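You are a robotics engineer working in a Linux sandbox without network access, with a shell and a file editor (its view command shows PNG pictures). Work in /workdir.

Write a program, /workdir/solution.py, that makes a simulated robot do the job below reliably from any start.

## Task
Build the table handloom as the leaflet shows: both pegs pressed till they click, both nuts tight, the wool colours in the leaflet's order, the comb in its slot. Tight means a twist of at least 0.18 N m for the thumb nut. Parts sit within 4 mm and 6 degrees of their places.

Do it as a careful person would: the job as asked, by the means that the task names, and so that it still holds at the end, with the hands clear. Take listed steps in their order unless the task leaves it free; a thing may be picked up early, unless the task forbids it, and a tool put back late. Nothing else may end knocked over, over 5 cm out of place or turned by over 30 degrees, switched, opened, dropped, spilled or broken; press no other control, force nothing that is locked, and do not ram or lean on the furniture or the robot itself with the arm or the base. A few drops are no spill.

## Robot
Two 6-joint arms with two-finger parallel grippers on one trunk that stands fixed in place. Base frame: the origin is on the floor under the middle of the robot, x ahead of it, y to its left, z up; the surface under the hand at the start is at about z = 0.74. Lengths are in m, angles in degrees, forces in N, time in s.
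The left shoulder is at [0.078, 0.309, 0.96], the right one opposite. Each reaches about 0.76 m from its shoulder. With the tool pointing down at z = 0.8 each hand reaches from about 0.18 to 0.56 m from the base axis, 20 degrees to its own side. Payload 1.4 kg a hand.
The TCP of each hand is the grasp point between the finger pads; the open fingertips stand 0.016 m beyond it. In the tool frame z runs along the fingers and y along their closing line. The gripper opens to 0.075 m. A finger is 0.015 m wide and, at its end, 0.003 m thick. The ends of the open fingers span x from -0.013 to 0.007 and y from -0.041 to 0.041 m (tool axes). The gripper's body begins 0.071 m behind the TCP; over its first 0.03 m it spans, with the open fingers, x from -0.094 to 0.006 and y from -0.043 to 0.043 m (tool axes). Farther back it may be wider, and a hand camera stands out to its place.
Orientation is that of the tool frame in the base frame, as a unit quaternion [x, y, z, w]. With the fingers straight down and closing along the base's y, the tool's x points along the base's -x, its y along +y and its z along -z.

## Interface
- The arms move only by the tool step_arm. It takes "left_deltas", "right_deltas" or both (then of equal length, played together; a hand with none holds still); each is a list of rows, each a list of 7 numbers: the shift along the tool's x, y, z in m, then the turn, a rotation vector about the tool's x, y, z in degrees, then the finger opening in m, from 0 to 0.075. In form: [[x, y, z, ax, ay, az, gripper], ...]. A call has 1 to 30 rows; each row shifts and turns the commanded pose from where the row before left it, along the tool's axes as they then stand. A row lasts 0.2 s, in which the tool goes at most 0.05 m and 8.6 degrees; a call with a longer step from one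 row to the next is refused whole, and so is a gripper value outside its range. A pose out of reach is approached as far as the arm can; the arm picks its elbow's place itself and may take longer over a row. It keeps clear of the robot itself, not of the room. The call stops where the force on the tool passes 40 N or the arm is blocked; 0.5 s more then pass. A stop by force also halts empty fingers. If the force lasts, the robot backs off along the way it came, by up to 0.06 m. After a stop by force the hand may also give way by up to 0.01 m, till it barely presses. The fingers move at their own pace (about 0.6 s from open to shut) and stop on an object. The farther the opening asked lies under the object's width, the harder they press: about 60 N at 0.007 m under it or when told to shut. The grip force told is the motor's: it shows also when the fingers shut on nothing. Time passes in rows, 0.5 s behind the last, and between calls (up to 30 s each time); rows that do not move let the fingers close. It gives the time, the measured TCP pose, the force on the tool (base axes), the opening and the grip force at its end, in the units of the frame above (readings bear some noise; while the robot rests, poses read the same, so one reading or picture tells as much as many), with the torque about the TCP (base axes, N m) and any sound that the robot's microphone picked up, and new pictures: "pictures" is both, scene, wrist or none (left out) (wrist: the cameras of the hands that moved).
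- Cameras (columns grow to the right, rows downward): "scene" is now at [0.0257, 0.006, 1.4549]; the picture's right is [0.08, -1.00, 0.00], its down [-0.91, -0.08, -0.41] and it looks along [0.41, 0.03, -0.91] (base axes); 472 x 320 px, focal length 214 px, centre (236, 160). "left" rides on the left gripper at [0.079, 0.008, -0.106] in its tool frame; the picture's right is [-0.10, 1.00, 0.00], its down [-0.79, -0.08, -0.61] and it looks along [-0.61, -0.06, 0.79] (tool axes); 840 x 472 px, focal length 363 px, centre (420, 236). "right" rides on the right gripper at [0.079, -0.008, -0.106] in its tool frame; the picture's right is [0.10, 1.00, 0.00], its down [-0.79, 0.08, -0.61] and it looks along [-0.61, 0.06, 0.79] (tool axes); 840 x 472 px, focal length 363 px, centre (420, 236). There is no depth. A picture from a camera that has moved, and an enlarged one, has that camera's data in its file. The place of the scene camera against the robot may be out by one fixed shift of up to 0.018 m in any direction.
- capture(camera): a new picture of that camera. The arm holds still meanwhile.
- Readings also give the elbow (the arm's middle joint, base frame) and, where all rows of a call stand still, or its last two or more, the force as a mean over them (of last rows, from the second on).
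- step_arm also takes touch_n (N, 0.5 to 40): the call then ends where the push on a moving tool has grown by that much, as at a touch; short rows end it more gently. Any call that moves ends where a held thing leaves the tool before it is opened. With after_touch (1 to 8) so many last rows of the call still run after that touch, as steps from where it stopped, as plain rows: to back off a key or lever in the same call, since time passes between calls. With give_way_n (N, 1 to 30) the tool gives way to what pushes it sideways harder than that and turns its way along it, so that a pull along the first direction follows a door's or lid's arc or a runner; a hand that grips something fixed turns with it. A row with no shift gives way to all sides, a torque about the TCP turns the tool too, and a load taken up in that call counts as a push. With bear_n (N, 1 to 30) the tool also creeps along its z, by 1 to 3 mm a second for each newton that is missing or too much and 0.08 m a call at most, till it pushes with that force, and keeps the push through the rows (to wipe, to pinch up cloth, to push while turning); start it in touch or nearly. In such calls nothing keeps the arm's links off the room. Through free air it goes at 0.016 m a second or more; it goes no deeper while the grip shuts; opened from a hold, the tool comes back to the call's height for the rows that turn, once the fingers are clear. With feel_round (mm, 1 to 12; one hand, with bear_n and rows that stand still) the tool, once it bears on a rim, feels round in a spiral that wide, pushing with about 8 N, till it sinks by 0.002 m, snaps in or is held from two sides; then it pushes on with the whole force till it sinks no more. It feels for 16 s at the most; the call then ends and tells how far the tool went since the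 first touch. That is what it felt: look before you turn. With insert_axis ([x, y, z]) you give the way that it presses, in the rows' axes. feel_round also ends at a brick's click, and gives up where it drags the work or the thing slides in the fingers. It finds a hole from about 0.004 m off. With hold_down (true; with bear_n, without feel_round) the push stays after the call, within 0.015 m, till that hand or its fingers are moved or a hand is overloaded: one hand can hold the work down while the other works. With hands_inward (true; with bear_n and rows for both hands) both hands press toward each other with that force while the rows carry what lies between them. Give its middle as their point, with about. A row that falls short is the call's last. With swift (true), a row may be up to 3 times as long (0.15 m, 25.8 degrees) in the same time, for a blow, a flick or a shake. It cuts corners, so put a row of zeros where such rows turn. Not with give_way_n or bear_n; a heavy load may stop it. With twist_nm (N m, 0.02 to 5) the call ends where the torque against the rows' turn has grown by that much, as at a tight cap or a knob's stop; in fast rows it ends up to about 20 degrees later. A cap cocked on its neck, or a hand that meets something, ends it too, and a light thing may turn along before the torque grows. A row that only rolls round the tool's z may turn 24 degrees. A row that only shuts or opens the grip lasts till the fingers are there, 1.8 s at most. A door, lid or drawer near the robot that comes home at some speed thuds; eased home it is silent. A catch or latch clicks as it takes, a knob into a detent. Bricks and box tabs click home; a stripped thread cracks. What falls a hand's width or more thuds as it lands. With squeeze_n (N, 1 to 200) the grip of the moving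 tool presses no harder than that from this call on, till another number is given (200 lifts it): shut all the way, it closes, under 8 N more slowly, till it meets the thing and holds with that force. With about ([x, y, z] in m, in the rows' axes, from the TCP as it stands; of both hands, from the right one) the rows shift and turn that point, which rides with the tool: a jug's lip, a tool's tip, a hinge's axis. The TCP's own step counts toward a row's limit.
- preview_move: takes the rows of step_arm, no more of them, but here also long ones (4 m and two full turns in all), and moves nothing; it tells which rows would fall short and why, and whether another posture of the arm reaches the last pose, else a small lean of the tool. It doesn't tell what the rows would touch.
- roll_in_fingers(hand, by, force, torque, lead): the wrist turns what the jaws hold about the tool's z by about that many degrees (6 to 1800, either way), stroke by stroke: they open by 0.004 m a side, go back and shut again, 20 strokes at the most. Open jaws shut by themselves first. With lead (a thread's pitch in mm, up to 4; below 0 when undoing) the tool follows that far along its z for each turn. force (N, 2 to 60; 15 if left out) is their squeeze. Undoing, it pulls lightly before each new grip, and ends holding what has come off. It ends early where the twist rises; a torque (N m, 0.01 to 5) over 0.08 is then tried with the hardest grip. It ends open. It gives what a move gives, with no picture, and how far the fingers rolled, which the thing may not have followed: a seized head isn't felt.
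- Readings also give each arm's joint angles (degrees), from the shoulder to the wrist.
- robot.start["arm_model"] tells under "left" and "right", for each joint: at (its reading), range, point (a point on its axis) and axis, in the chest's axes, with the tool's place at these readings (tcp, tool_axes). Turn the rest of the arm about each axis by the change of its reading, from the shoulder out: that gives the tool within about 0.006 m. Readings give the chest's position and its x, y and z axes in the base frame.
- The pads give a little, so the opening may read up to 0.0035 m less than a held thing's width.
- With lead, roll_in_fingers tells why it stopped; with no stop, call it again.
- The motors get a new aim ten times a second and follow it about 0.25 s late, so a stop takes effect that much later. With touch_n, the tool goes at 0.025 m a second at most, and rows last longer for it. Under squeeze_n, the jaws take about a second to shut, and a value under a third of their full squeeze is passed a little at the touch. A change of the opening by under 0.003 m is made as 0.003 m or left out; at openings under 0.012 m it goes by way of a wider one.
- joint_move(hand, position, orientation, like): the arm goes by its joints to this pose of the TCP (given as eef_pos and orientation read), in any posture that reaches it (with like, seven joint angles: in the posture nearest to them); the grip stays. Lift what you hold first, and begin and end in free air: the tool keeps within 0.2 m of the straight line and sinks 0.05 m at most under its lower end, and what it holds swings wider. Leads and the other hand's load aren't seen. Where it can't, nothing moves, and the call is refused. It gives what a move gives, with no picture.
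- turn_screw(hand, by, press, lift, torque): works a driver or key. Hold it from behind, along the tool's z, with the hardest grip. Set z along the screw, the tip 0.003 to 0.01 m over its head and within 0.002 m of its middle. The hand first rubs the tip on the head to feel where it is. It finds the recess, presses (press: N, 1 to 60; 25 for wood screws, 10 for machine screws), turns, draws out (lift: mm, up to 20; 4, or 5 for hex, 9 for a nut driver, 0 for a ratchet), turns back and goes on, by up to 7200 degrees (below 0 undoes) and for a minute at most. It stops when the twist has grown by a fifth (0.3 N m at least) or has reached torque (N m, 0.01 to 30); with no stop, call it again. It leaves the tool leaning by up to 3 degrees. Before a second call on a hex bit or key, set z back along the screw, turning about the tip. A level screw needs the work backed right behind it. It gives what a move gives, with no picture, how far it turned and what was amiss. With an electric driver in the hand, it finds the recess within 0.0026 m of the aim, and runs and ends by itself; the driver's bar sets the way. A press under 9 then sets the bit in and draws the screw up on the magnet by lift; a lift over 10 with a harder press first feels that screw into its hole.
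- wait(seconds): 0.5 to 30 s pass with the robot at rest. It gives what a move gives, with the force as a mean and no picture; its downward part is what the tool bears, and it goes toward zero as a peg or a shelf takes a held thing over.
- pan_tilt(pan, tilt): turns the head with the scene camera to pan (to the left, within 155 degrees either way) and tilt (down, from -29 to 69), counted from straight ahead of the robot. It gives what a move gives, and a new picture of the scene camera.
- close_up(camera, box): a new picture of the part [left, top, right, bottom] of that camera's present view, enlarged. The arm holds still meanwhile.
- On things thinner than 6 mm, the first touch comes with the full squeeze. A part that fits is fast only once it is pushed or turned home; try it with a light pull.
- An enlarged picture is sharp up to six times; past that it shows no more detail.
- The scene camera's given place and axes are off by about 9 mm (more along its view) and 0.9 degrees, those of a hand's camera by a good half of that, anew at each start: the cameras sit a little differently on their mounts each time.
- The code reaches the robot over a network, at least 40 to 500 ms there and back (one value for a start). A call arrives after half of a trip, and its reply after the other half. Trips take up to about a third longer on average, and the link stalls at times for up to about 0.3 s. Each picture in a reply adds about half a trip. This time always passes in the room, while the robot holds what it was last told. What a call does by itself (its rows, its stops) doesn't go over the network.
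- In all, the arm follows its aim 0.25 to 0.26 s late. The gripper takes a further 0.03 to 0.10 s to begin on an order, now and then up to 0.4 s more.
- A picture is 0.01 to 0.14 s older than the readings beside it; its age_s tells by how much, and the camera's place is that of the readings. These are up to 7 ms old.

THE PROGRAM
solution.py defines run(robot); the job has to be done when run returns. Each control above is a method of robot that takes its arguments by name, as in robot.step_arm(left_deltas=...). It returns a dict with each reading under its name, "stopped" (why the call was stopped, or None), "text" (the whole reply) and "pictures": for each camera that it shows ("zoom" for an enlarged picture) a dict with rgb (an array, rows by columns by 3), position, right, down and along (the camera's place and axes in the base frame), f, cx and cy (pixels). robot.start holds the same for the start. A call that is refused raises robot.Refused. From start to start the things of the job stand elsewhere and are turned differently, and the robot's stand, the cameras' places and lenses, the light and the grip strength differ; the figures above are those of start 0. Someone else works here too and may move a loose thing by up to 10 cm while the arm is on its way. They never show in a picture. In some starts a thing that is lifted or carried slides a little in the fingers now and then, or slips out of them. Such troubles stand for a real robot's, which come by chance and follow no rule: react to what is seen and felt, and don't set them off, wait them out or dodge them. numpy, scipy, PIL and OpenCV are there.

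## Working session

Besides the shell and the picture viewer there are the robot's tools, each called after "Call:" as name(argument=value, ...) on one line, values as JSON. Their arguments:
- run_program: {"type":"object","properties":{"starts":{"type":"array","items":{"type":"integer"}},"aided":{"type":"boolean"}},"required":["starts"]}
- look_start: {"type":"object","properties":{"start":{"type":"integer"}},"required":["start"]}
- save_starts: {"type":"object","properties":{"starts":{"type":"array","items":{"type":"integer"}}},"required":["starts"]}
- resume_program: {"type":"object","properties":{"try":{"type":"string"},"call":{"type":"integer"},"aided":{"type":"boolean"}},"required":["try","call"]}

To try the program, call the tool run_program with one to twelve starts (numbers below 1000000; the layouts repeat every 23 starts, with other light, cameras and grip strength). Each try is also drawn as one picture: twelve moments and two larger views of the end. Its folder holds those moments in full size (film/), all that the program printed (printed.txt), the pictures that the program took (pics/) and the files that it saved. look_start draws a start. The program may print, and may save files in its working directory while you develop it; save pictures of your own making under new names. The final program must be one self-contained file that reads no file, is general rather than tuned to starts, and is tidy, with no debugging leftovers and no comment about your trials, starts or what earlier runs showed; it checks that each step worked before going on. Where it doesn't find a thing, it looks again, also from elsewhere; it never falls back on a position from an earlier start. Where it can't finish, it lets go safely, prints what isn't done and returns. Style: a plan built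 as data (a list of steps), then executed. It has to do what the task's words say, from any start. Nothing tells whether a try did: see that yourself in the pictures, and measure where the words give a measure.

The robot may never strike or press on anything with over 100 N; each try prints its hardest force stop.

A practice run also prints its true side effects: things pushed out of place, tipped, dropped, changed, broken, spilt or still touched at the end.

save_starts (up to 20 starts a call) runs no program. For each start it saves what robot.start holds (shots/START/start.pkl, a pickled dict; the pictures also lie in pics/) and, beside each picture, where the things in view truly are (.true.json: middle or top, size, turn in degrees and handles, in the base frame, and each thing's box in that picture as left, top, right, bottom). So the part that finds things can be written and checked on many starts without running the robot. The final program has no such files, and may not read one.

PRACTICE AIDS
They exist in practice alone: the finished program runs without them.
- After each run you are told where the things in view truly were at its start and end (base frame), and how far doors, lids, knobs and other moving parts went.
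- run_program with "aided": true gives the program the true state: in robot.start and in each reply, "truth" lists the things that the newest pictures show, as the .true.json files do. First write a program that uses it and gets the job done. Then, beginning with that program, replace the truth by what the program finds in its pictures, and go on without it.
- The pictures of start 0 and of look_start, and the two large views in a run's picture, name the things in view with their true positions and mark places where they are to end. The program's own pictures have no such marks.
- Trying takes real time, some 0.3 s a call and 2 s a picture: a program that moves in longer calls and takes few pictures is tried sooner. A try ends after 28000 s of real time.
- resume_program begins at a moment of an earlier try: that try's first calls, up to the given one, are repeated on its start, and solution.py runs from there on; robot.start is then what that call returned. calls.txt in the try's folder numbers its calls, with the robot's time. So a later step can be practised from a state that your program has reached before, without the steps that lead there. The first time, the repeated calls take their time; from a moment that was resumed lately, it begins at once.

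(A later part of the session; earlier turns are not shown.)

```bash
cd /workdir && cat src/60_bench.py src/65_grips.py
```

```text
# ---------------------------------------------------------------- the bench

class Obstacles:
    """What an arm has to keep clear of."""

    def __init__(self, entries):
        self.entries = entries
        self.middles = np.array([apply(T, shape.middle) for shape, T in entries])
        self.radii = np.array([shape.radius for shape, _ in entries])

    def clearance(self, bodies, enough=.03, least=-1.):
        """How far the bodies are from all of them, told only between the least and what is enough."""
        room = enough
        for shape, T in bodies:
            apart = np.linalg.norm(self.middles - apply(T, shape.middle), axis=1) - self.radii - shape.radius
            for i in np.flatnonzero(apart < room):
                room = min(room, clearance(shape, T, *self.entries[i]))
                if room < least:
                    return room
        return room


class Bench:
    """The robot with its picture of the work: it looks, and it moves the hands clear of things."""

    TRUNK = Shape().box((-.2, .08), (-.07, .07), (.5, 1.6), False).box((-.2, .14), (-.45, .45), (.5, .9), False)
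    LEAFLET = Shape().solid(corners((.70, .9), (-.36, .2), (TABLE,)) + corners((.76, .9), (-.36, .2), (1.1,)), False)

    def __init__(self, robot, kit):
        self.robot, self.rng = robot, np.random.default_rng(0)
        self.arms = [Arm(robot, side) for side in ('left', 'right')]
        self.parts = [Part(*entry) for entry in kit]
        self.base = self.parts[0]
        self.head = self.survey = None
        self.furniture = [(self.TRUNK, SAME), (self.LEAFLET, SAME)]

    def other(self, arm):
        return self.arms[arm is self.arms[0]]

    @property
    def known(self):
        return [part for part in self.parts if all(node.rel is not None for node in part.line())]

    # Looking

    def screens(self, lens):
        """What may stand between a camera and a part."""
        out = [(part, part.shape, SAME, .0005 if part.fitted else .001) for part in self.known]
        for arm in self.arms:
            own = lens.parent is arm
            out.append((arm, arm.gripper(camera=not own), SAME, .0008 if own else .003))
            out += [(arm, shape, inv(arm.T) @ T, 0) for shape, T in arm.limbs(arm.T)[:2 if own else 4]]
        return out

    def match(self, views, wanted=()):
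        """Fits all known parts to the views; wanted ones that fit poorly are sought a little farther off."""
        pairs = [(view, part) for view in views for part in self.known if view.lens.shows(view, part)]
        match = Match(pairs, self.screens)
        for part in wanted:
            (count, share), rel = match.share(part), part.rel
            if match.doubts(part) and match.seek(part):
                second = Match(pairs, self.screens)
                if second.share(part)[1] > share + .05 and np.prod(second.share(part)) > .9 * count * share:
                    match = second
                else:
                    part.rel = rel
        return match

    def look(self, views, *wanted):
        """Fits what the views show. If the wanted parts are among it, the fit is taken over and returned."""
        match = self.match(views, wanted)
        if all(match.sees(part) for part in wanted):
            return match.accept()
        return None

    def take_stock(self):
        """Finds the parts on the table. They set the head's camera right, as they all lie level."""
        for arm in self.arms:
            self.travel(arm, arm.home)
        self.head = Lens(self.robot, 'scene', self.robot.pan_tilt(pan=0, tilt=58)['pictures']['scene'])
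        self.survey = Survey(self.head)
        for part in self.parts:
            part.lose()
        for part in self.parts:
            self.survey.find(part, self.known, self.screens)
        if self.base not in self.known:
            raise Trouble('the base is not to be seen')
        self.head.root = spread(5, .4)
        for part in self.known:
            part.put(None, part.T, (20, 20, .5), (.3, .3, 2), part.middle)
        Match([(self.survey.view, part) for part in self.known], None, (6, 4, 3, 2, 2, 2)).accept()
        for part in self.known:
            part.lay(part.T)
        self.head.root = Node.root
        beside = min(part.middle[1] for part in self.known) - .09
        self.furniture[2:] = [(Shape().box((.3, .75), (beside - .3, beside), (TABLE, TABLE + .06), False), SAME)]

    def search(self, wanted):
        """With the hands out of the way, looks which loose parts have moved and where to; for the wanted one, from all sides."""
        for arm in self.arms:
            self.travel(arm, arm.home)
        self.survey = Survey(self.head)
        match = self.match([self.survey.view])
        for part in self.known:
            count, share = match.share(part)
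            if not part.fitted and count >= 40 and share < .55 and part is not self.base:
                part.lose()
        for part in self.parts:
            if part.rel is None:
                self.survey.find(part, self.known, self.screens)
        lookouts = [(arm, hand_pose(yaw * arm.sign, pitch, (x, y * arm.sign, .93))) for arm in self.arms
                    for yaw, pitch, x, y in ((0, 0, .3, .4), (-70, 15, .47, .32))]
        for arm, T in lookouts:
            if wanted is None or wanted.rel is not None:
                break
            self.travel(arm, T)
            self.look([arm.lens.view()])
            Survey(arm.lens, arm.lens.picture()).find(wanted, self.known, self.screens)
            self.travel(arm, arm.home)
        if wanted and wanted.rel is None:
            self.survey.find(wanted, self.known, self.screens, .45)

    def know_hand(self, arm):
        """Finds where the hand's camera sits from how it sees the fingers, then how far the hand is off its readings."""
        own = [part.middle for part in self.known if part.middle[1] * arm.sign > self.base.middle[1] * arm.sign + .15]
        y = np.mean(own, 0)[1] if own else .3 * arm.sign
        self.travel(arm, hand_pose(0, 10, (.4, y, .88)))
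        view, fingers = arm.lens.view(), Part('fingers', shape=finger_outline(arm.width))
        fingers.put(arm, arm.T, 0, 0)
        Match([(view, fingers)]).accept()
        arm.lens.root = Node.root
        self.look([view])
        x, y, _ = self.base.middle
        self.travel(arm, hand_pose(-25 * arm.sign, 25, (min(x - .1, .46), y + .07 * arm.sign, .87)))
        self.look([arm.lens.view()], self.base)

    # Moving about

    def fixtures(self, *spared):
        """Shapes and poses of all that stands still."""
        return [(part.shape, part.T) for part in self.known if part not in spared and not part.carrier] + self.furniture

    @staticmethod
    def bodies(arm, T, width=None):
        """Shapes and poses of the hand at T, what it holds and its arm."""
        return [(arm.gripper(width), T)] + ([(arm.held.shape, T @ arm.held.rel)] if arm.held else []) + arm.limbs(T)[1:]

    def obstacles(self, arm):
        other = self.other(arm)
        return Obstacles(self.fixtures() + self.bodies(other, other.T) + other.limbs(other.T)[:1])

    def room(self, arm, T, obstacles, least=-1.):
        """How much room the arm, with what it holds, has at T on its way."""
        bodies = self.bodies(arm, T)
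        height = min(apply(U, shape.skin)[:, 2].min() for shape, U in bodies) - TABLE - .02
        return min(height, obstacles.clearance(bodies, least=least))

    def route(self, arm, goal):
        """Poses on a free way to the goal, by the joints."""
        obstacles, kin = self.obstacles(arm), arm.kin
        ends = np.array([arm.T, goal])
        q0, q1 = kin.angles(np.array([arm.read, arm.reading_for(goal)]))
        if np.isnan(q0 + q1).any():
            return [goal]
        offsets = np.array([gap(kin.chain(q)[0], T) for q, T in zip((q0, q1), ends)])
        rooms = np.array([self.room(arm, T, obstacles) for T in ends])
        weights = np.array([3, 3, 2.5, 1.3, 1.3, .8])

        def walk(stations):
            q = np.vstack([np.linspace(a, b, int(norm((b - a) * weights) / .13) + 2)[1:] for a, b in zip(stations, stations[1:])])
            return [nudge(kin.chain(a)[0], offsets[0] + (offsets[1] - offsets[0]) * (i + 1) / len(q)) for i, a in enumerate(q)]

        def free(path, margin):
            for i in self.rng.permutation(len(path) - 1):
                away = np.linalg.norm(ends[:, :3, 3] - path[i][:3, 3], axis=1)
                needed = min(margin, *(rooms - .002 + .15 * away))
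                if self.room(arm, path[i], obstacles, needed) < needed:
                    return False
            return True

        def detour(scatter):
            """Up to two poses beside the straight way, with or without drawing back along the fingers at its ends."""
            shares = np.sort(self.rng.choice([0, .3, .5, .7, 1], self.rng.choice(3, p=(.1, .4, .5)), False))
            vias = [shift(*self.rng.normal((-.03, .01 * arm.sign, .05), scatter)) @ kin.chain(q0 + (q1 - q0) * s)[0] for s in shares]
            first, last = ([kin.chain(q)[0] @ shift(z=-self.rng.uniform(.02, .07))] * self.rng.integers(2) for q in (q0, q1))
            return np.array(first + vias + last).reshape(-1, 4, 4)

        for count, scatter, margin in ((150, .045, .022), (300, .08, .022), (400, .06, .012)):
            detours = [detour(scatter) for _ in range(count)]
            ways = [[q0, q1]] + [[q0, *kin.angles(vias), q1] for vias in detours if len(vias) and np.isfinite(kin.strain(vias)).all()]
            for stations in sorted(ways, key=lambda w: np.linalg.norm(np.diff(w, axis=0) * weights, axis=1).sum()):
                path = walk(stations)
                if free(path, margin):
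                    return path
        return None

    def travel(self, arm, goal):
        if norm(gap(arm.T, goal) * (1, 1, 1, .2, .2, .2)) < .01:
            return
        other = self.other(arm)
        idle = not (other.held or other.grasped) and norm(gap(other.T, other.home)[:3]) > .05
        crowded = idle and Obstacles(self.bodies(other, other.T)).clearance(self.bodies(arm, goal)) < .03
        path = None if crowded else self.route(arm, goal)
        if path is None and idle:
            other.follow(self.route(other, other.home) or [other.T])
            path = self.route(arm, goal)
        if path is None:
            raise Trouble(f'the {arm.side} hand has no free way')
        self.check(arm, arm.follow(path))

    @staticmethod
    def check(arm, reply):
        """Makes sure that a move ran to its end and that the hand still holds what it held."""
        if arm.held and not arm.holding:
            raise Missing(arm.held)
        if reply['stopped']:
            raise Trouble(f'the {arm.side} arm was stopped: {reply["stopped"]}')


# ---------------------------------------------------------------- grips

ROUND = [rot(UP * a) @ X for a in np.radians(np.arange(0, 180, 15))]
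FLATS = [rot(Y * a) @ X for a in np.radians(np.arange(0, 180, 45))]
BACK = .045   # how far a hand stands back from a grip before it goes in and after it lets go

# Where a part may be pinched: the point, the closing lines, the width there, and how much that grip is disliked.
PINCHES = {
    'upright': [((-.0135, 0, z + .003), [X], .057, .1 * abs(k - 1)) for k, z in enumerate(SEATS)] + [((0, 0, .018), [X], .03, .3)]
               + [((0, 0, z), [Y], .016, abs(z - .11) * 3) for z in (.07, .11, .13, .15)],
    'rail': [((0, y, .007), [X], .0234, abs(y) * 6) for y in (-.054, -.027, 0, .027, .054)]
            + [((0, y, .007), [UP], RAIL, .8) for y in (-.085, .085)],
    'beam': [((0, y, 0), FLATS, .023, abs(y) * 10) for y in (-.045, 0, .045)],
    'heddle': [((0, y, 0), FLATS, .016, abs(y) * 10) for y in (-.045, 0, .045)],
    'comb': [((0, 0, z), [axis], width, abs(z - .06) * 10) for z in (.06, .074) for axis, width in ((X, .016), (Y, .018))],
    'nut': [((0, 0, .014), ROUND, .0292, 0)],
    'peg': [((0, 0, .016), ROUND, .022, 0), ((0, 0, .042), ROUND, .022, .6)],
    'bobbin': [((0, 0, z), ROUND, .022, 0) for z in (.004, .032)],
}
# The turns that leave a part as it is.
HALF = [SAME, turn('z', 180)]
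SPUN = [turn('z', a) for a in range(0, 360, 15)]
ROLLED = [T @ turn('y', a) for T in HALF for a in range(0, 360, 45)]
ALIKE = {'upright': [SAME], 'rail': HALF, 'comb': HALF, 'beam': ROLLED, 'heddle': ROLLED, 'nut': SPUN, 'peg': SPUN,
         'bobbin': SPUN + [shift(z=.036) @ turn('x', 180) @ T for T in SPUN]}


class Grips:
    """Ways to hold a part: the tool's poses in its frame, each with the pinched point, the width and a cost."""

    def __init__(self, G, points, widths, costs):
        self.G, self.points, self.widths, self.costs = (np.array(a, float) for a in (G, points, widths, costs))

    @classmethod
    def at(cls, pinches, depths=((.002, 0), (.008, .15))):
        rows = []
        for point, axes, width, cost in pinches:
            for y in [*axes, *-np.array(axes)]:
                for a in np.radians(np.arange(0, 360, 10)):
                    z = rot(y * a) @ unit(np.cross(y, UP if abs(y[2]) < .9 else X))
                    rows += [(pose(np.c_[np.cross(y, z), y, z], point - z * depth), point, width, cost + extra)
                             for depth, extra in depths]
        return cls(*zip(*rows))

    def __getitem__(self, chosen):
        return Grips(*(a[np.atleast_1d(chosen)] for a in (self.G, self.points, self.widths, self.costs)))

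    def __len__(self):
        return len(self.G)

    def off_floor(self, part, floor):
        """Those that suit the part as it lies, raised so that the fingertips clear the floor."""
        T = part.T @ self.G
        tips = T[:, 2, 3] + T[:, 2, 2] * .0155 - np.abs(T[:, 2, 0]) * .008 - np.abs(T[:, 2, 1]) * (self.widths / 2 + .012)
        rise = np.maximum(floor + .0025 - tips, 0)
        T[:, 2, 3] += rise
        return Grips(inv(part.T) @ T, self.points, self.widths, self.costs + 40 * rise)[np.flatnonzero(rise < .0065)]


class Station:
    """Where a hand takes or leaves a part: the poses the part may have there, and the moves it makes from there.

    The fingers need that much play round the part, and 'upright' is the cost of a level hand.
    """

    def __init__(self, bench, part, poses, way, play, upright=0.):
        self.part, self.poses, self.way, self.play, self.upright = part, np.array(poses), way, play, upright
        self.rooms = {}
        self.obstacles = Obstacles(bench.fixtures(part))

    def costs(self, arm, grips):
        """How awkward each grip is for the arm, at each pose."""
        T = self.poses @ grips.G[:, None]
        cost = np.where(T[..., 2, 2] < .3, self.upright * (1 + T[..., 2, 2]), np.inf)
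        for W, M in [(SAME, SAME), (SAME, shift(z=-BACK))] + [(W, SAME) for W in self.way]:
            good = np.isfinite(cost)
            cost[good] += arm.strain(W @ T[good] @ M) / 2
        good, skin = np.isfinite(cost), arm.gripper(.075).skin
        skin = skin[skin[:, 2] < -.05]
        skin = np.c_[skin, np.ones(len(skin))][ConvexHull(skin).vertices]
        cost[good] += np.where((T[good][:, 2] @ skin.T).min(1) < TABLE + .022, np.inf, 0)
        return cost

    def crowding(self, arm, grip, k):
        """How hemmed in the hand is with that grip, at the k-th pose: endless if it would touch something."""
        G, width = grip.G[0], grip.widths[0]
        T = self.poses[k] @ G
        key = arm, (T.round(4) + 0).tobytes(), width
        if key not in self.rooms:
            hand = arm.gripper(min(width + self.play, .075))
            room = .012 if clearance(arm.gripper(width + .006), G, self.part.shape, SAME) > 0 else 0
            for U in [T, T @ shift(z=-BACK / 2), T @ shift(z=-BACK)] + [W @ T for W in self.way]:
                if room > .001:
                    room = self.obstacles.clearance([(hand, U)] + arm.limbs(U)[1:], room, .001)
            self.rooms[key] = (1 - room / .012) ** 2 if room > .001 else np.inf
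        return self.rooms[key]

    def ranked(self, arm, grips, costs=None, limit=np.inf):
        """The grips that work here, about the best first: cost, grip and the number of the pose."""
        costs = self.costs(arm, grips) + grips.costs[:, None] if costs is None else costs
        for flat in np.argsort(costs, None)[:min((costs < limit).sum(), 1500)]:
            i, k = np.unravel_index(flat, costs.shape)
            crowding = self.crowding(arm, grips[i], k)
            if crowding < np.inf:
                yield costs[i, k], crowding, grips[i], k

    def best(self, arm, grips, before=None, limit=np.inf):
        """The best of the grips here, and at the station before if there is one: cost, grip and the number of the pose."""
        costs, best = None, (limit, None, None)
        if before:
            first = before.costs(arm, grips)[:, 0] + grips.costs
            good = np.flatnonzero(np.isfinite(first))
            grips = grips[good]
            costs = self.costs(arm, grips) + first[good, None]
        for cost, crowding, grip, k in self.ranked(arm, grips, costs, limit):
            if cost >= best[0]:
                break
            cost += crowding + (before.crowding(arm, grip, 0) if before else 0)
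            if cost < best[0]:
                best = cost, grip, k
        return best
```

```bash
cd /workdir && cat src/70_hands.py src/75_fitter.py
```

```text
# ---------------------------------------------------------------- handling

class Hands(Bench):
    """Takes parts up, passes them from hand to hand and lets them go."""

    PLAY = .02   # how much wider than a part the fingers open to go round it

    def __init__(self, robot, kit):
        super().__init__(robot, kit)
        self.grips = {kind: Grips.at(pinches) for kind, pinches in PINCHES.items()}
        self.doubted = set()

    def reach(self, arm, part, grip):
        """Brings the open fingers round the part, looking on the way whether it and its neighbours are still there."""
        G, other = grip.G[0], self.other(arm)
        arm.opening = min(grip.widths[0] + self.PLAY, .075)
        self.travel(arm, part.T @ G @ shift(z=-BACK))
        planned = part.T
        for back in (BACK, BACK / 2):
            arm.settle(part.T @ G @ shift(z=-back), .002, 2)
            views = [a.lens.view() for a in ([arm, other] if part.carrier else [arm])]
            match = self.look(views + ([self.head.view(part.points, .05)] if back == BACK else []), part)
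            if not match:
                raise Missing(part)
            if norm(gap(planned, part.T)[:3]) > .015:
                raise Trouble(f'the {part.name} has been moved')
            for near in set(self.known) - self.doubted - {part}:
                count, share = match.share(near, arm.lens)
                if not near.fitted and count >= 40 and share < .35:
                    self.doubted.add(near)
                    raise Missing(near)
        arm.settle(part.T @ G @ shift(z=-BACK / 2), .0015, 2)
        goal = part.T @ G
        arm.exit = [goal @ shift(z=-BACK)]
        self.check(arm, arm.follow([goal], .008, 3., free=False))
        if norm(gap(arm.T, goal)[:3]) > .006:
            raise Trouble(f'the fingers do not go round the {part.name}')
        arm.settle(goal, .0015, 2)

    def pinch(self, arm, part, grip, force=60):
        """Shuts the fingers, and makes sure that they have met the part."""
        opening = arm.opening
        arm.grip(0., squeeze_n=force)
        if abs(arm.width - grip.widths[0] + .001) > .004:
            arm.grip(opening)
            raise Trouble(f'the fingers have not got the {part.name}')
        arm.grasped, arm.exit = arm.width, []

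    def take(self, arm, part, grip):
        """Grips the part, which then rides with the hand, centred and squared by the fingers."""
        self.reach(arm, part, grip)
        self.pinch(arm, part, grip)
        rel = inv(arm.T) @ part.T
        point, across = apply(rel, grip.points[0]), rel[:3, :3] @ grip.G[0, :3, 1]
        rel = nudge(rel, np.r_[-point * Y, np.cross(across, Y)], point)
        part.put(arm, arm.T @ rel, (1.5, .4, 1.5), (.8, 2, .8), point * (1, 0, 1))
        part.leeway = np.c_[spread((5, 0, 5), (0, 10, 0), rel[:3, 3] - point * (1, 0, 1)), part.lengthwise(.012)]
        arm.held, part.grip = part, grip

    def pick(self, arm, part, grip):
        part.source = np.r_[part.middle[:2], part.points[:, 2].min()]
        self.take(arm, part, grip)
        self.check(arm, arm.follow([shift(z=BACK) @ arm.T], .012))
        if not self.look([arm.lens.view()], part):
            raise Missing(part)

    def let_go(self, arm, part):
        """Opens the fingers as far as there is room, and draws the hand back along them."""
        width, arm.held, arm.grasped, arm.exit = arm.width + .001, None, 0., []
        other = self.other(arm)
        obstacles, away = Obstacles(self.fixtures(part) + [(other.gripper(), other.T)]), arm.T @ shift(z=-BACK)
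        openings = np.minimum(width + np.array([.028, .02, .014, .01, .007]), .075)
        arm.grip(max(openings, key=lambda w: min((w - width) / 2, obstacles.clearance([(arm.gripper(w), T) for T in (arm.T, away)]))))
        self.check(arm, arm.follow([away], .012))

    @staticmethod
    def present_grip(part):
        return Grips([inv(part.rel)], part.grip.points, part.grip.widths, [0])

    def meeting(self, giver, grip, part, offers):
        """The best of the offered grips for the other hand to take the part over by: cost, grip and the part's pose."""
        taker, rng, best = self.other(giver), np.random.default_rng(0), (np.inf, None, None)
        first = Obstacles([(giver.gripper(min(grip.widths[0] + play, .075)), grip.G[0] @ shift(z=-back))
                           for play, back in ((0, 0), (self.PLAY, 0), (self.PLAY, BACK))])
        hands = np.tile(SAME, (5000, 1, 1))
        hands[:, :3, :3] = Rotation.random(len(hands), rng).as_matrix()
        hands[:, :3, 3] = rng.uniform((.28, -.16, .88), (.5, .16, 1.12), (len(hands), 3))
        strain = giver.strain(hands) + giver.strain(hands @ shift(z=-BACK))
        poses, strain = hands[strain < 1] @ inv(grip.G[0]), strain[strain < 1]
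        fixtures = Obstacles(self.fixtures(part))
        for cost, offer in offers:
            G, width = offer.G[0], min(offer.widths[0] + self.PLAY, .075)
            if cost >= best[0]:
                break
            if first.clearance([(taker.gripper(width), G @ shift(z=-back)) for back in (0, BACK)], .01, .006) < .006:
                continue
            total = cost + (strain + taker.strain(poses @ G) + taker.strain(poses @ G @ shift(z=-BACK))) / 2
            for i in np.argsort(total)[:25]:
                if total[i] >= best[0]:
                    break
                a, b = poses[i] @ grip.G[0], poses[i] @ G
                one, two = [(giver.gripper(.075), a)] + giver.limbs(a)[1:], [(taker.gripper(width), b)] + taker.limbs(b)[1:]
                low = min(apply(T, shape.skin)[:, 2].min() for shape, T in one + two)
                if low > TABLE + .06 and min(fixtures.clearance(one + two + [(part.shape, poses[i])], least=.025),
                                             Obstacles(one[1:]).clearance(two), Obstacles(two[1:]).clearance(one)) > .025:
                    best = total[i], offer, poses[i]
        return best

    def offers(self, arm, part, station):
        """Grips with which this arm could bring the part to the station, the best first."""
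        found = itertools.islice(station.ranked(arm, self.grips[part.kind]), 150)
        return sorted(((cost + crowding, grip) for cost, crowding, grip, _ in found), key=lambda f: f[0])

    def hand_over(self, part, station):
        """Passes the part to the other hand, and tells whether there was a way to."""
        giver = part.carrier
        taker = self.other(giver)
        _, grip, T = self.meeting(giver, self.present_grip(part), part, self.offers(taker, part, station))
        if grip:
            self.travel(giver, T @ inv(part.rel))
            self.take(taker, part, grip)
            self.let_go(giver, part)
            if not self.look([arm.lens.view() for arm in self.arms], part):
                raise Missing(part)
        return bool(grip)

    def first_grip(self, part, station, passing):
        """Cost, arm and grip for picking the part up, so that it gets to the station in that hand or by passing it on."""
        source = Station(self, part, [part.T], [shift(z=BACK)], self.PLAY)
        grips, best = self.grips[part.kind].off_floor(part, part.points[:, 2].min()), (np.inf, None, None)
        for arm in self.arms:
            cost, grip, _ = station.best(arm, grips, source, best[0])
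            if grip:
                best = cost, arm, grip
        for arm in self.arms if passing and best[0] > 2.5 else []:
            offers = self.offers(self.other(arm), part, station)
            for cost, crowding, grip, _ in itertools.islice(source.ranked(arm, grips), 25):
                if offers and 1.5 + cost + crowding + offers[0][0] < best[0]:
                    cost += 1.5 + crowding + self.meeting(arm, grip, part, offers)[0]
                    if cost < best[0]:
                        best = cost, arm, grip
        return best

    def rest_station(self, part, spots):
        """A station for setting the part down on one of the spots, in one of the ways it may lie."""
        poses = []
        for R, _ in RESTS[part.kind][1][:1 if part.kind in SMALL else None]:
            x, y, _ = apply(R, part.shape.middle)
            lying = shift(-x, -y, -apply(R, part.shape.skin)[:, 2].min()) @ R
            poses += [shift(*spot) @ T @ lying @ U for spot in spots for T in SPUN[::2] for U in ALIKE[part.kind][::24]]
        others = Obstacles(self.fixtures(part, self.base))
        poses = [T for T in poses if others.clearance([(part.shape, T)], .01, .008) > .008]
        return Station(self, part, np.reshape(poses, (-1, 4, 4)), [shift(z=.03)], .012)

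    def deck_station(self, part):
        return self.rest_station(part, apply(self.base.T, [(-.056, y, DECK) for y in (-.046, .046)]))

    def table_station(self, part):
        grid, size = self.survey.grid(.01, TABLE), int(200 * part.shape.radius) + 3
        bare = cv2.erode(self.survey.cloth(grid).astype(np.uint8), np.ones((size, size), np.uint8), borderValue=0) > 0
        spots = grid[::3, ::3][bare[::3, ::3]]
        near = spots[np.argsort(np.linalg.norm(spots - part.carrier.kin.root, axis=1))[:12]]
        return self.rest_station(part, [*near, part.source])

    def set_down(self, part, station):
        """Puts the held part down at the station, and tells whether the hand could reach there."""
        arm = part.carrier
        _, grip, k = station.best(arm, self.present_grip(part))
        if grip:
            T = station.poses[k]
            self.travel(arm, shift(z=.03) @ T @ inv(part.rel))
            self.look([arm.lens.view()])
            arm.settle(shift(z=.01) @ T @ inv(part.rel), .0015, 3)
            self.check(arm, arm.follow([shift(z=-.002) @ T @ inv(part.rel)], .004, 2., free=False))
            part.lay(shift(z=T[2, 3] - part.T[2, 3]) @ part.T, 3, 3)
            self.let_go(arm, part)
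        return bool(grip)

    def fetch(self, part, station):
        """Gets the part into a hand that can bring it to the station, and tells in which of the poses there.

        Large parts are passed from hand to hand on the way if need be; small ones are stood on the base and taken anew.
        """
        small = part.kind in SMALL
        for _ in range(3):
            if not part.carrier:
                cost, arm, grip = self.first_grip(part, station, not small)
                if small and cost > 3.5 and part not in self.on_deck():
                    cost, arm, grip = min((cost, arm, grip), self.first_grip(part, self.deck_station(part), False), key=lambda f: f[0])
                if not grip:
                    break
                self.pick(arm, part, grip)
            cost, _, k = station.best(part.carrier, self.present_grip(part))
            if cost < 4:
                return k
            if not (self.set_down(part, self.deck_station(part)) if small else self.hand_over(part, station)):
                if cost < np.inf:
                    return k
                if not self.set_down(part, self.table_station(part)):
                    break
        raise Trouble(f'no hand can bring the {part.name} to its place')

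    def on_deck(self):
        return [part for part in self.known if (np.abs(apply(inv(self.base.T), part.middle)[:2]) < (.08, .135)).all()]


# ---------------------------------------------------------------- steering parts home

class Fitter(Hands):
    """Steers a held part into its place by sight: its own hand's camera, the other hand's and the head's."""

    def __init__(self, robot, kit):
        super().__init__(robot, kit)
        self.placed = {}    # the fitted parts, by the names of their places
        self.job = None     # the part that is on its way in, the name of its place and its goal
        self.focus = None   # the point that the cameras attend to

    def watch(self, arm, coming):
        """Sets the idle hand where its camera sees the focus from another side, clear of the other hand's poses to come."""
        worker, focus = self.other(arm), self.focus
        poses = [hand_pose(yaw, pitch, focus) @ shift(x, 0, -z) for yaw in range(-180, 180, 15) for pitch in range(-20, 80, 10)
                 for x, z in ((0, .08), (-.03, .11), (0, .14), (0, .2), (.02, .26))]
        x, y, z = apply(inv(arm.T), focus)
        staying = [arm.T] * int(.05 < z < .27 and -.03 < x < .02 and abs(y) < .06)
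        poses = np.array(staying + poses)
        eyes = (poses @ arm.lens.rel)[:, :3, 3]
        sights, own = unit(eyes - focus), unit((coming[-1] @ worker.lens.rel)[:3, 3] - focus)
        costs = arm.strain(poses) + (sights @ own) ** 2 + 3 * (sights[:, 2] - .45) ** 2 + 3 * np.linalg.norm(eyes - focus, axis=1)
        costs[:len(staying)] -= .4
        bodies = [body for T in coming for body in self.bodies(worker, T, min(worker.width + .02, .075))]
        obstacles, cloud = Obstacles(self.fixtures() + bodies), focus + np.array(corners((-.012, .012), (-.012, .012), (0, .015)))
        screens = self.fixtures() + [(worker.gripper(), coming[-1])] + worker.limbs(coming[-1])
        found = []
        for i in np.argsort(costs):
            if costs[i] >= min([9] + [cost + .2 for cost, _ in found]):
                break
            if self.room(arm, poses[i], obstacles, .02) >= .02:
                hidden = np.zeros(len(cloud), bool)
                for shape, T in screens + arm.limbs(poses[i])[:2]:
                    hidden |= shape.hides(apply(inv(T), cloud), apply(inv(T), eyes[i]), -.001)
                found.append((costs[i] + 2 * hidden.mean(), i))
        for _, i in sorted(found)[:3]:
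            path = self.route(arm, poses[i])
            if path:
                return self.check(arm, arm.follow(path))
        self.travel(arm, arm.home)

    def views(self, part):
        near = [arm for arm in self.arms if norm(arm.T[:3, 3] - self.focus) < .3]
        return [arm.lens.view(self.focus[None], .1) for arm in near] + [self.head.view(np.vstack([part.points, self.focus]))]

    def offset(self, part, goal):
        """Looks, and tells how far the part is from its goal."""
        match = self.look(self.views(part), part)
        if not match:
            raise Missing(part)
        counts, shares = np.transpose([match.share(p) for p in (self.base, *self.placed.values())])
        if counts @ shares < max(15, .5 * counts.sum()):
            raise Missing(self.base)
        return gap(goal(), part.T)

    def align(self, part, goal, way, within=.0006, tries=3):
        """Steers the held part to its goal, shifted by the way."""
        for nth in range(tries + 1):
            e = self.offset(part, goal) - np.r_[way, 0, 0, 0]
            if nth == tries or norm(e[:2]) < 1.4 * within and abs(e[2]) < 3 * within and norm(e[3:]) < 20 * within:
                break
            self.check(part.carrier, part.carrier.settle(shift(*way) @ goal() @ inv(part.rel), within, 6, part.rel))
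        if norm(e[:3]) > .006:
            raise Trouble(f'the {part.name} cannot be brought over its place')

    def enter(self, part, goal, rim, depth):
        """Lowers the held part by that depth past the rim. Where it lands on the rim, it is eased across to the hole."""
        arm, trim = part.carrier, np.zeros(6)
        self.check(arm, arm.follow([shift(z=rim - depth) @ goal() @ inv(part.rel)], .002, 1., free=False))
        for force in np.minimum(.6 * np.arange(1, 10), 3):
            e = self.offset(part, goal)
            if e[2] < rim - .6 * depth:
                return True
            if norm(e[:2]) > .005:
                break
            trim -= e * (1, 1, 0, .5, .5, .5)
            T = shift(z=e[2] - .002) @ goal()
            self.check(arm, arm.press(nudge(T, trim) @ inv(part.rel), T[:3, 3], -UP * force, .004))
        self.check(arm, arm.follow([shift(z=rim + .008) @ goal() @ inv(part.rel)], .006, 2., free=False))
        return False

    def insert(self, part, goal, rim, depth=.005):
        self.align(part, goal, UP * (rim + .008), .0015, 1)
        for _ in range(4):
            self.align(part, goal, UP * (rim + .003))
            if self.enter(part, goal, rim, depth):
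                return
        raise Trouble(f'the {part.name} does not go in')

    def lower(self, part, goal, forces, click=False):
        """Brings the held part down to its goal, pressing with these forces in turn till it is there, or till it clicks."""
        arm = part.carrier
        self.check(arm, arm.follow([goal() @ inv(part.rel)], .004, 1., free=False))
        for force in forces:
            reply = arm.press(shift(z=gap(goal(), part.T)[2]) @ goal() @ inv(part.rel), part.T[:3, 3], -UP * force)
            self.check(arm, reply)
            clicked = click and re.search('heard.*(snap|click)', reply['text'])
            home = clicked or self.offset(part, goal)[2] < .0013
            if clicked or home and not click:
                break
        self.check(arm, arm.follow([arm.T], .01, 2., free=False))
        if not home:
            raise Trouble(f'the {part.name} does not go home')

    def loose(self, kind, colour=None):
        """The part of that kind to be fitted next."""
        parts = [part for part in self.parts if part.kind == kind and not part.fitted and colour in (None, part.colour)]
        seen = [part for part in parts if part in self.known]
        if not seen:
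            raise Missing(parts[0])
        return min(seen, key=lambda part: (not part.carrier, norm(part.middle - self.base.middle)))

    @contextlib.contextmanager
    def placing(self, name, part, place, way, upright=1., focus=(0, 0, 0), drop=0.):
        """Fetches the part, carries it to the start of its way in and sets the other hand to watch.

        Yields the part's goal. Once the caller has seated it there, lets go; it may then slide down by the drop.
        """
        alike, way = ALIKE[part.kind], [shift(*self.base.T[:3, :3] @ w) for w in way]
        station = Station(self, part, [shift(z=drop) @ place() @ T for T in alike], way, .012, upright)
        turned = alike[self.fetch(part, station)]
        arm, goal = part.carrier, lambda: shift(z=drop) @ place() @ turned
        coming = [W @ goal() @ inv(part.rel) for W in [*way, SAME]]
        self.travel(arm, shift(z=.005) @ coming[0])
        self.job = part, name, lambda: place() @ turned
        self.focus = apply(way[-1] @ shift(z=drop) @ place(), np.multiply(focus, (1, -arm.sign, 1)))
        self.watch(self.other(arm), [coming[-1] @ shift(z=-BACK)] + coming)
        try:
            yield goal
        except Trouble:
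            offset = gap(goal(), part.T)[:2]
            nearest = np.argmin([norm(W[:2, 3] - offset) for W in way])
            arm.exit = [W @ goal() @ inv(part.rel) for W in way[nearest::-1]]
            raise
        part.put(self.base, shift(z=-drop) @ part.T, 1, 1)
        self.let_go(arm, part)
        if not self.confirm():
            raise Trouble(f'the {part.name} has not stayed in its place')

    def confirm(self):
        """Looks for the part of the job at its goal. If it sits there, it counts as fitted from now on."""
        part, name, goal = self.job
        rod = part.kind in ('beam', 'heddle')
        part.put(self.base, goal(), 1, (.6, 6 if rod else .6, .6))
        part.leeway = spread((1.5, 1.5, 5), (2, 15 if rod else 2, 1))
        if not self.look(self.views(part), part):
            part.lose()
            return False
        e = gap(goal(), part.T)
        if norm(e[:3]) > .0037 or norm(e[3:] - rod * (e[3:] @ part.T[:3, 1]) * part.T[:3, 1]) > .07:
            return False
        part.put(self.base, part.T, *SETTLED.get(part.kind, (0, 0)))
        part.fitted, self.placed[name], self.job = True, part, None
        return True
```

```bash
cd /workdir && cat src/80_builder.py src/90_plan.py
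```

```text
# ---------------------------------------------------------------- the steps

class Builder(Fitter):
    """The steps of the job. A side is 1 for left and -1 for right."""

    def know_hands(self):
        for arm in self.arms:
            self.know_hand(arm)

    # The base

    def parking(self):
        """A pose for the base on bare cloth, square to the robot and near enough for both hands to work from above."""
        survey, base, step = self.survey, self.base, .003
        grid, back = survey.grid(step, TABLE), inv(self.base.T)
        under = base.shape.hides(apply(back, grid.reshape(-1, 3) + UP * .001), (back @ self.head.T)[:3, 3], .008)
        free = cv2.medianBlur((survey.cloth(grid) | under.reshape(grid.shape[:2])).astype(np.uint8), 5)
        nearest = min(part.middle[0] for part in self.known)
        for margin in (.025, .012, .004):
            size = (2 * (np.array([.078 + .012, .132 + margin]) / step).astype(int) + 1)
            spots = grid[(cv2.erode(free, np.ones(size, np.uint8), borderValue=0) > 0) & (grid[..., 0] > max(nearest, .375))]
            if len(spots) and spots[:, 0].min() < .47:
                return shift(*spots[np.argmin(spots[:, 0] + .4 * np.abs(spots[:, 1]))])
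        raise Trouble('there is no room for the base within reach')

    def pin_grips(self, end):
        """Grips on the base's two pins that both hands can keep on its way to that pose."""
        grips = []
        for arm in self.arms:
            stations = [Station(self, self.base, [T], [], self.PLAY, .3) for T in (self.base.T, end)]
            pin = Grips.at([((PEG_X, arm.sign * PEG_Y, .048), ROUND, .0078, 0)]).off_floor(self.base, TABLE + DECK)
            skin = arm.gripper(.03).skin
            pin = pin[np.flatnonzero((arm.sign * (pin.G[:, 1] @ np.c_[skin, np.ones(len(skin))].T)).min(1) > .015)]
            grips.append(stations[1].best(arm, pin, stations[0], 4.)[1])
        return grips

    def both(self, paths):
        """Moves both hands at once, through as many poses each."""
        reply = self.robot.step_arm(**{arm.side + '_deltas': arm.rows([arm.reading_for(T) for T in path], .05, 8.5)
                                       for arm, path in zip(self.arms, paths)})
        for arm in self.arms:
            arm.after(reply, lost=reply['stopped'])
        for arm in self.arms:
            self.check(arm, reply)

    def slide_base(self, goal):
        """With a hand on each pin, slides the base to the goal, and eases off again."""
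        base = self.base
        holds, aim = [inv(base.T) @ arm.T for arm in self.arms], base.T
        for _ in range(3):
            way = gap(base.T, goal) * (1, 1, 0, 0, 0, 1)
            if norm(way[:2]) > .004 or abs(way[5]) > .02:
                path = between(aim, nudge(aim, way), .012, 2)[:30]
                self.both([[T @ G for T in path] for G in holds])
                left, right = (apply(arm.T @ inv(G), (PEG_X, arm.sign * PEG_Y, 0)) for arm, G in zip(self.arms, holds))
                x, y, _ = left - right
                base.lay(shift(*(left + right)[:2] / 2, TABLE) @ turn('z', np.degrees(np.arctan2(-x, y))) @ shift(-PEG_X), 3, 2)
                aim = path[-1]
        self.both([[nudge(aim @ G, gap(aim @ G, arm.T) * k) for k in (.3, .6, .9)] for arm, G in zip(self.arms, holds)])

    def draw_base(self):
        """Brings the base to where both hands reach all of the loom."""
        base, goal = self.base, self.parking()
        for _ in range(5):
            way = gap(base.T, goal) * (1, 1, 0, 0, 0, 1)
            if norm(way[:2]) < .015 and abs(way[5]) < .09:
                return
            for share in (1, .6, .3):
                end = nudge(base.T, way * share)
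                grips = self.pin_grips(end)
                if all(grips):
                    break
            else:
                raise Trouble('the base cannot be reached')
            for arm, grip in zip(self.arms, grips):
                self.reach(arm, base, grip)
                self.pinch(arm, base, grip, 30)
            self.slide_base(end)
            for arm in self.arms:
                self.let_go(arm, base)
            if not self.look([arm.lens.view() for arm in self.arms], base):
                raise Missing(base)
            base.lay(base.T, 1, .7)
        raise Trouble('the base does not come along')

    # The parts

    def span(self, point):
        """The pose of something that reaches from this point of one upright to that of the other."""
        left, right = (apply(self.placed['upright', side].T, point) for side in (1, -1))
        y = unit(left - right)
        x = unit(np.cross(y, UP))
        return pose(np.c_[x, y, np.cross(x, y)], (left + right) / 2)

    def stand_upright(self, side):
        part, place = self.loose('upright'), lambda: self.base.T @ shift(POST_X, side * POST_Y, FOOT)
        with self.placing(('upright', side), part, place, [(0, 0, .045)]) as goal:
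            self.insert(part, goal, DECK - FOOT)
            self.lower(part, goal, (2, 4, 7))

    def press_peg(self, side):
        part, place = self.loose('peg'), lambda: self.base.T @ shift(PEG_X, side * PEG_Y, DECK)
        with self.placing(('peg', side), part, place, [(0, 0, .035)], upright=10) as goal:
            self.insert(part, goal, .018)
            self.lower(part, goal, (4, 8, 14, 20, 28), click=True)

    def hang_rod(self, kind, level):
        part, place = self.loose(kind), lambda: self.span((SEAT_X, 0, SEATS[level] + .005))
        way = np.array([(-.045, 0, .05), (-.033, 0, .02), (0, 0, .02)])
        with self.placing(('rod', level), part, place, way, focus=(0, .1, 0)) as goal:
            self.align(part, goal, self.base.T[:3, :3] @ way[0], .0015, 2)
            for w in way[1:] @ self.base.T[:3, :3].T:
                self.check(part.carrier, part.carrier.follow([shift(*w) @ goal() @ inv(part.rel)], .008, 2.))
                self.align(part, goal, w, .0009)
            self.lower(part, goal, (1, 2, 3))

    def lay_rail(self):
        part, place = self.loose('rail'), lambda: self.span((0, 0, POST))
        with self.placing(('rail', 0), part, place, [(0, 0, .043)], focus=(0, POST_Y, 0)) as goal:
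            self.insert(part, goal, STUD)
            self.lower(part, goal, (2, 4, 7))

    def nut_seat(self, side):
        return self.placed['upright', side].T @ shift(z=POST + RAIL)

    def set_nut(self, side):
        part, place = self.loose('nut'), lambda: self.nut_seat(side) @ shift(z=THREAD)
        with self.placing(('nut', side), part, place, [(0, 0, .022)]) as goal:
            self.insert(part, goal, STUD - RAIL - THREAD, .004)
            self.lower(part, goal, (1, 2, 4))

    def set_bobbin(self, colour, pin):
        part, rail = self.loose('bobbin', colour), self.placed['rail', 0]
        place = lambda: rail.T @ shift(0, PIN_Y[pin] * np.sign(rail.rel[1, 1]), RAIL)
        with self.placing(('bobbin', pin), part, place, [(0, 0, .032)], drop=.01) as goal:
            self.insert(part, goal, .016)
            self.lower(part, goal, (.5, 1.5, 3))

    def slot_comb(self):
        part, place = self.loose('comb'), lambda: self.base.T @ shift(SLOT_X, 0, DECK - SLOT)
        with self.placing(('comb', 0), part, place, [(0, 0, SLOT + .018)]) as goal:
            self.insert(part, goal, SLOT)
            self.lower(part, goal, (1.5, 3, 6))

    # Turning a nut

    def nut_grip(self, arm, nut, seat):
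        """A grip from which the hand can turn the nut, and by how many degrees."""
        grips = Grips.at([((0, 0, .019), ROUND, .0292, 0)], [(.002, 0)])
        for stroke in (96, 64, 40):
            way = [shift(z=THREAD) @ seat @ turn('z', -a) @ inv(seat) for a in np.linspace(0, stroke, 4)]
            grip = Station(self, nut, [seat], way, .012, 12).best(arm, grips, limit=4.)[1]
            if grip:
                return grip.G[0], stroke
        raise Trouble('the nut cannot be reached')

    def wring(self, arm, hand):
        """Turns the snug nut on with a hard grip, little by little, and tells whether its twist has become high enough."""
        arm.grip(0., squeeze_n=60)
        rest, twists = arm.torque[2], []
        for degrees in range(3, 40, 3):
            arm.send(arm.rows([arm.reading_for(hand(degrees))], .02, 1.5) + arm.still(2))
            twists.append(arm.torque[2] - rest)
            if min(twists[-2:]) > 2 * TIGHT:
                break
        arm.follow([arm.T], free=False)
        return len(twists) > 1 and sorted(twists)[-2] > 1.6 * TIGHT

    def tighten_nut(self, side):
        """Runs the nut down its stud stroke by stroke, then tightens it."""
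        nut, arm, seat = self.placed['nut', side], self.arms[side < 0], lambda: self.nut_seat(side)
        G, stroke = self.nut_grip(arm, nut, seat())
        hand = lambda degrees: seat() @ shift(z=height) @ turn('z', -degrees) @ G
        height, angles, snug = gap(seat(), nut.T)[2], np.arange(8, stroke + 1, 8), False
        self.focus, arm.opening = seat()[:3, 3], .041
        self.travel(self.other(arm), self.other(arm).home)
        self.travel(arm, hand(0) @ shift(z=-BACK))
        nut.put(self.base, nut.T, (.4, .4, 1), (.4, .4, 0))
        self.offset(nut, seat)
        arm.settle(hand(0) @ shift(z=-BACK / 2), .001, 3)
        arm.exit = [hand(0) @ shift(z=-BACK)]
        for nth in range(int(360 / stroke * 10)):
            self.check(arm, arm.settle(hand(0), .001, 2))
            if snug or nth % 3 == 0:
                height = max(self.offset(nut, seat)[2], 0)
                arm.settle(hand(0), .001, 2)
            if snug and height < .001 and self.wring(arm, hand):
                nut.put(self.base, nut.T, 0, 0)
                return self.let_go(arm, nut)
            # till the thread has caught, the nut is pressed down lightly as it turns
            pushes = 3 * (height > THREAD - .0006) * np.sin(np.pi * angles / stroke) ** 2
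            path = [arm.pressing(hand(a), nut.T[:3, 3], -UP * push) for a, push in zip(angles, pushes)]
            if not snug:
                arm.opening = 0.
                snug = bool(arm.send(arm.still(2) + arm.rows(path, .02, 8.5) + arm.still(), squeeze_n=20, twist_nm=.15)['stopped'])
                height = max(height - PITCH * stroke / 360, 0)
            else:
                snug = False
            turned = angle((inv(seat()) @ arm.T @ inv(G))[:3, 0], X)
            arm.opening = .041
            arm.send(arm.still() + arm.rows([arm.reading_for(hand(a)) for a in [*angles[angles < turned][::-1], 0]], .02, 8.5))
        raise Trouble('the nut does not come tight')

    # After a trouble, and at the end

    def still_holds(self, arm):
        """Whether the part is in the fingers. If it has moved in them, it is sought anew, and if it cannot be made out, put down."""
        part = arm.held
        self.check(arm, arm.send(arm.still()))
        leeway = part.leeway
        for factor in (1, 2, 3.5):
            part.leeway = leeway * factor
            seen = self.look([arm.lens.view(), self.head.view(part.points, .04)], part)
            part.leeway = leeway
            if seen:
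                return True
        return False

    def free_hand(self, arm):
        """Draws the hand back from where it was working, with its part if it still has that."""
        part = arm.held
        if part and not arm.holding:
            arm.held, arm.grasped = None, 0.
            part.lose()
        elif arm.grasped and not part:
            self.let_go(arm, self.base)
        if not arm.held and arm.opening == 0:
            arm.grip(min(arm.width + .012, .075))
        arm.follow([arm.T] + arm.exit, .008, 3., free=False)
        arm.exit = []

    def put_away(self, part):
        if not (part.kind in SMALL and self.set_down(part, self.deck_station(part)) or self.set_down(part, self.table_station(part))):
            raise Trouble(f'the {part.name} cannot be put down')

    def recover(self, trouble):
        """Frees the hands and finds out anew where things are, so that the step can be tried again."""
        for arm in self.arms:
            self.free_hand(arm)
        wanted = getattr(trouble, 'part', None)
        for arm in self.arms:
            part = arm.held
            if part and wanted is not self.base and self.still_holds(arm):
                return
            if part:
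                self.put_away(part)
        if self.head is None or self.base.rel is None and not self.placed:
            return
        if self.job and not self.job[0].carrier and self.confirm():
            return
        if wanted and not wanted.fitted:
            wanted.lose()
        self.job = None
        self.search(wanted)
        if self.base.rel is None:
            raise Trouble('the base is not to be seen')

    def inspect(self):
        """With the hands clear, looks whether all parts are still in their places."""
        for arm in self.arms:
            self.travel(arm, arm.home)
        match = self.match([self.head.view(np.vstack([part.points for part in self.placed.values()]))])
        for part in self.placed.values():
            count, share = match.share(part)
            if count >= 40 and share < .3:
                raise Trouble(f'the {part.name} has left its place')

    def stand_down(self):
        """Puts down what the hands hold, and takes them out of the way."""
        for arm in self.arms:
            with contextlib.suppress(Trouble, self.robot.Refused):
                self.free_hand(arm)
                if arm.held:
                    self.put_away(arm.held)
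        for arm in self.arms:
            with contextlib.suppress(Trouble, self.robot.Refused):
                if not arm.held:
                    self.travel(arm, arm.home)

    def carry_out(self, step, *arguments):
        """Does one step of the plan, trying again after a trouble."""
        count = len(self.placed)
        for tries_left in range(TRIES, 0, -1):
            try:
                return getattr(self, step)(*arguments)
            except (Trouble, self.robot.Refused) as trouble:
                if tries_left == 1:
                    raise
                with contextlib.suppress(Trouble):
                    self.recover(trouble)
            if len(self.placed) > count:
                return


# ---------------------------------------------------------------- the plan

LEFT, RIGHT = 1, -1
WOOLS = ['red', 'blue', 'cream', 'green', 'yellow', 'black']   # the leaflet's order, from left to right
TRIES = 5

# The parts, in the order in which they are looked for: what is most easily told from the rest comes first.
KIT = [('base',), ('heddle',), *[('bobbin', colour) for colour in ('red', 'blue', 'green', 'yellow', 'black', 'cream')],
       *[(kind,) for kind in ('beam', 'beam', 'rail', 'upright', 'upright', 'comb', 'nut', 'nut', 'peg', 'peg')]]

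PLAN = [
    ('take_stock',), ('know_hands',), ('draw_base',),
    ('stand_upright', LEFT), ('stand_upright', RIGHT),
    ('press_peg', LEFT), ('press_peg', RIGHT),
    ('hang_rod', 'beam', 0), ('hang_rod', 'heddle', 1), ('hang_rod', 'beam', 2),
    ('lay_rail',),
    ('set_nut', RIGHT), ('tighten_nut', RIGHT), ('set_nut', LEFT), ('tighten_nut', LEFT),
    *[('set_bobbin', colour, pin) for pin, colour in enumerate(WOOLS)],
    ('slot_comb',),
    ('inspect',),
]


def run(robot):
    builder = Builder(robot, KIT)
    for nth, step in enumerate(PLAN):
        try:
            builder.carry_out(*step)
        except (Trouble, robot.Refused) as trouble:
            builder.stand_down()
            print(f'Stopped: {trouble}. Not done:', *(' '.join(map(str, rest)) + ';' for rest in PLAN[nth:]))
            return
    print('The loom is built.')
```

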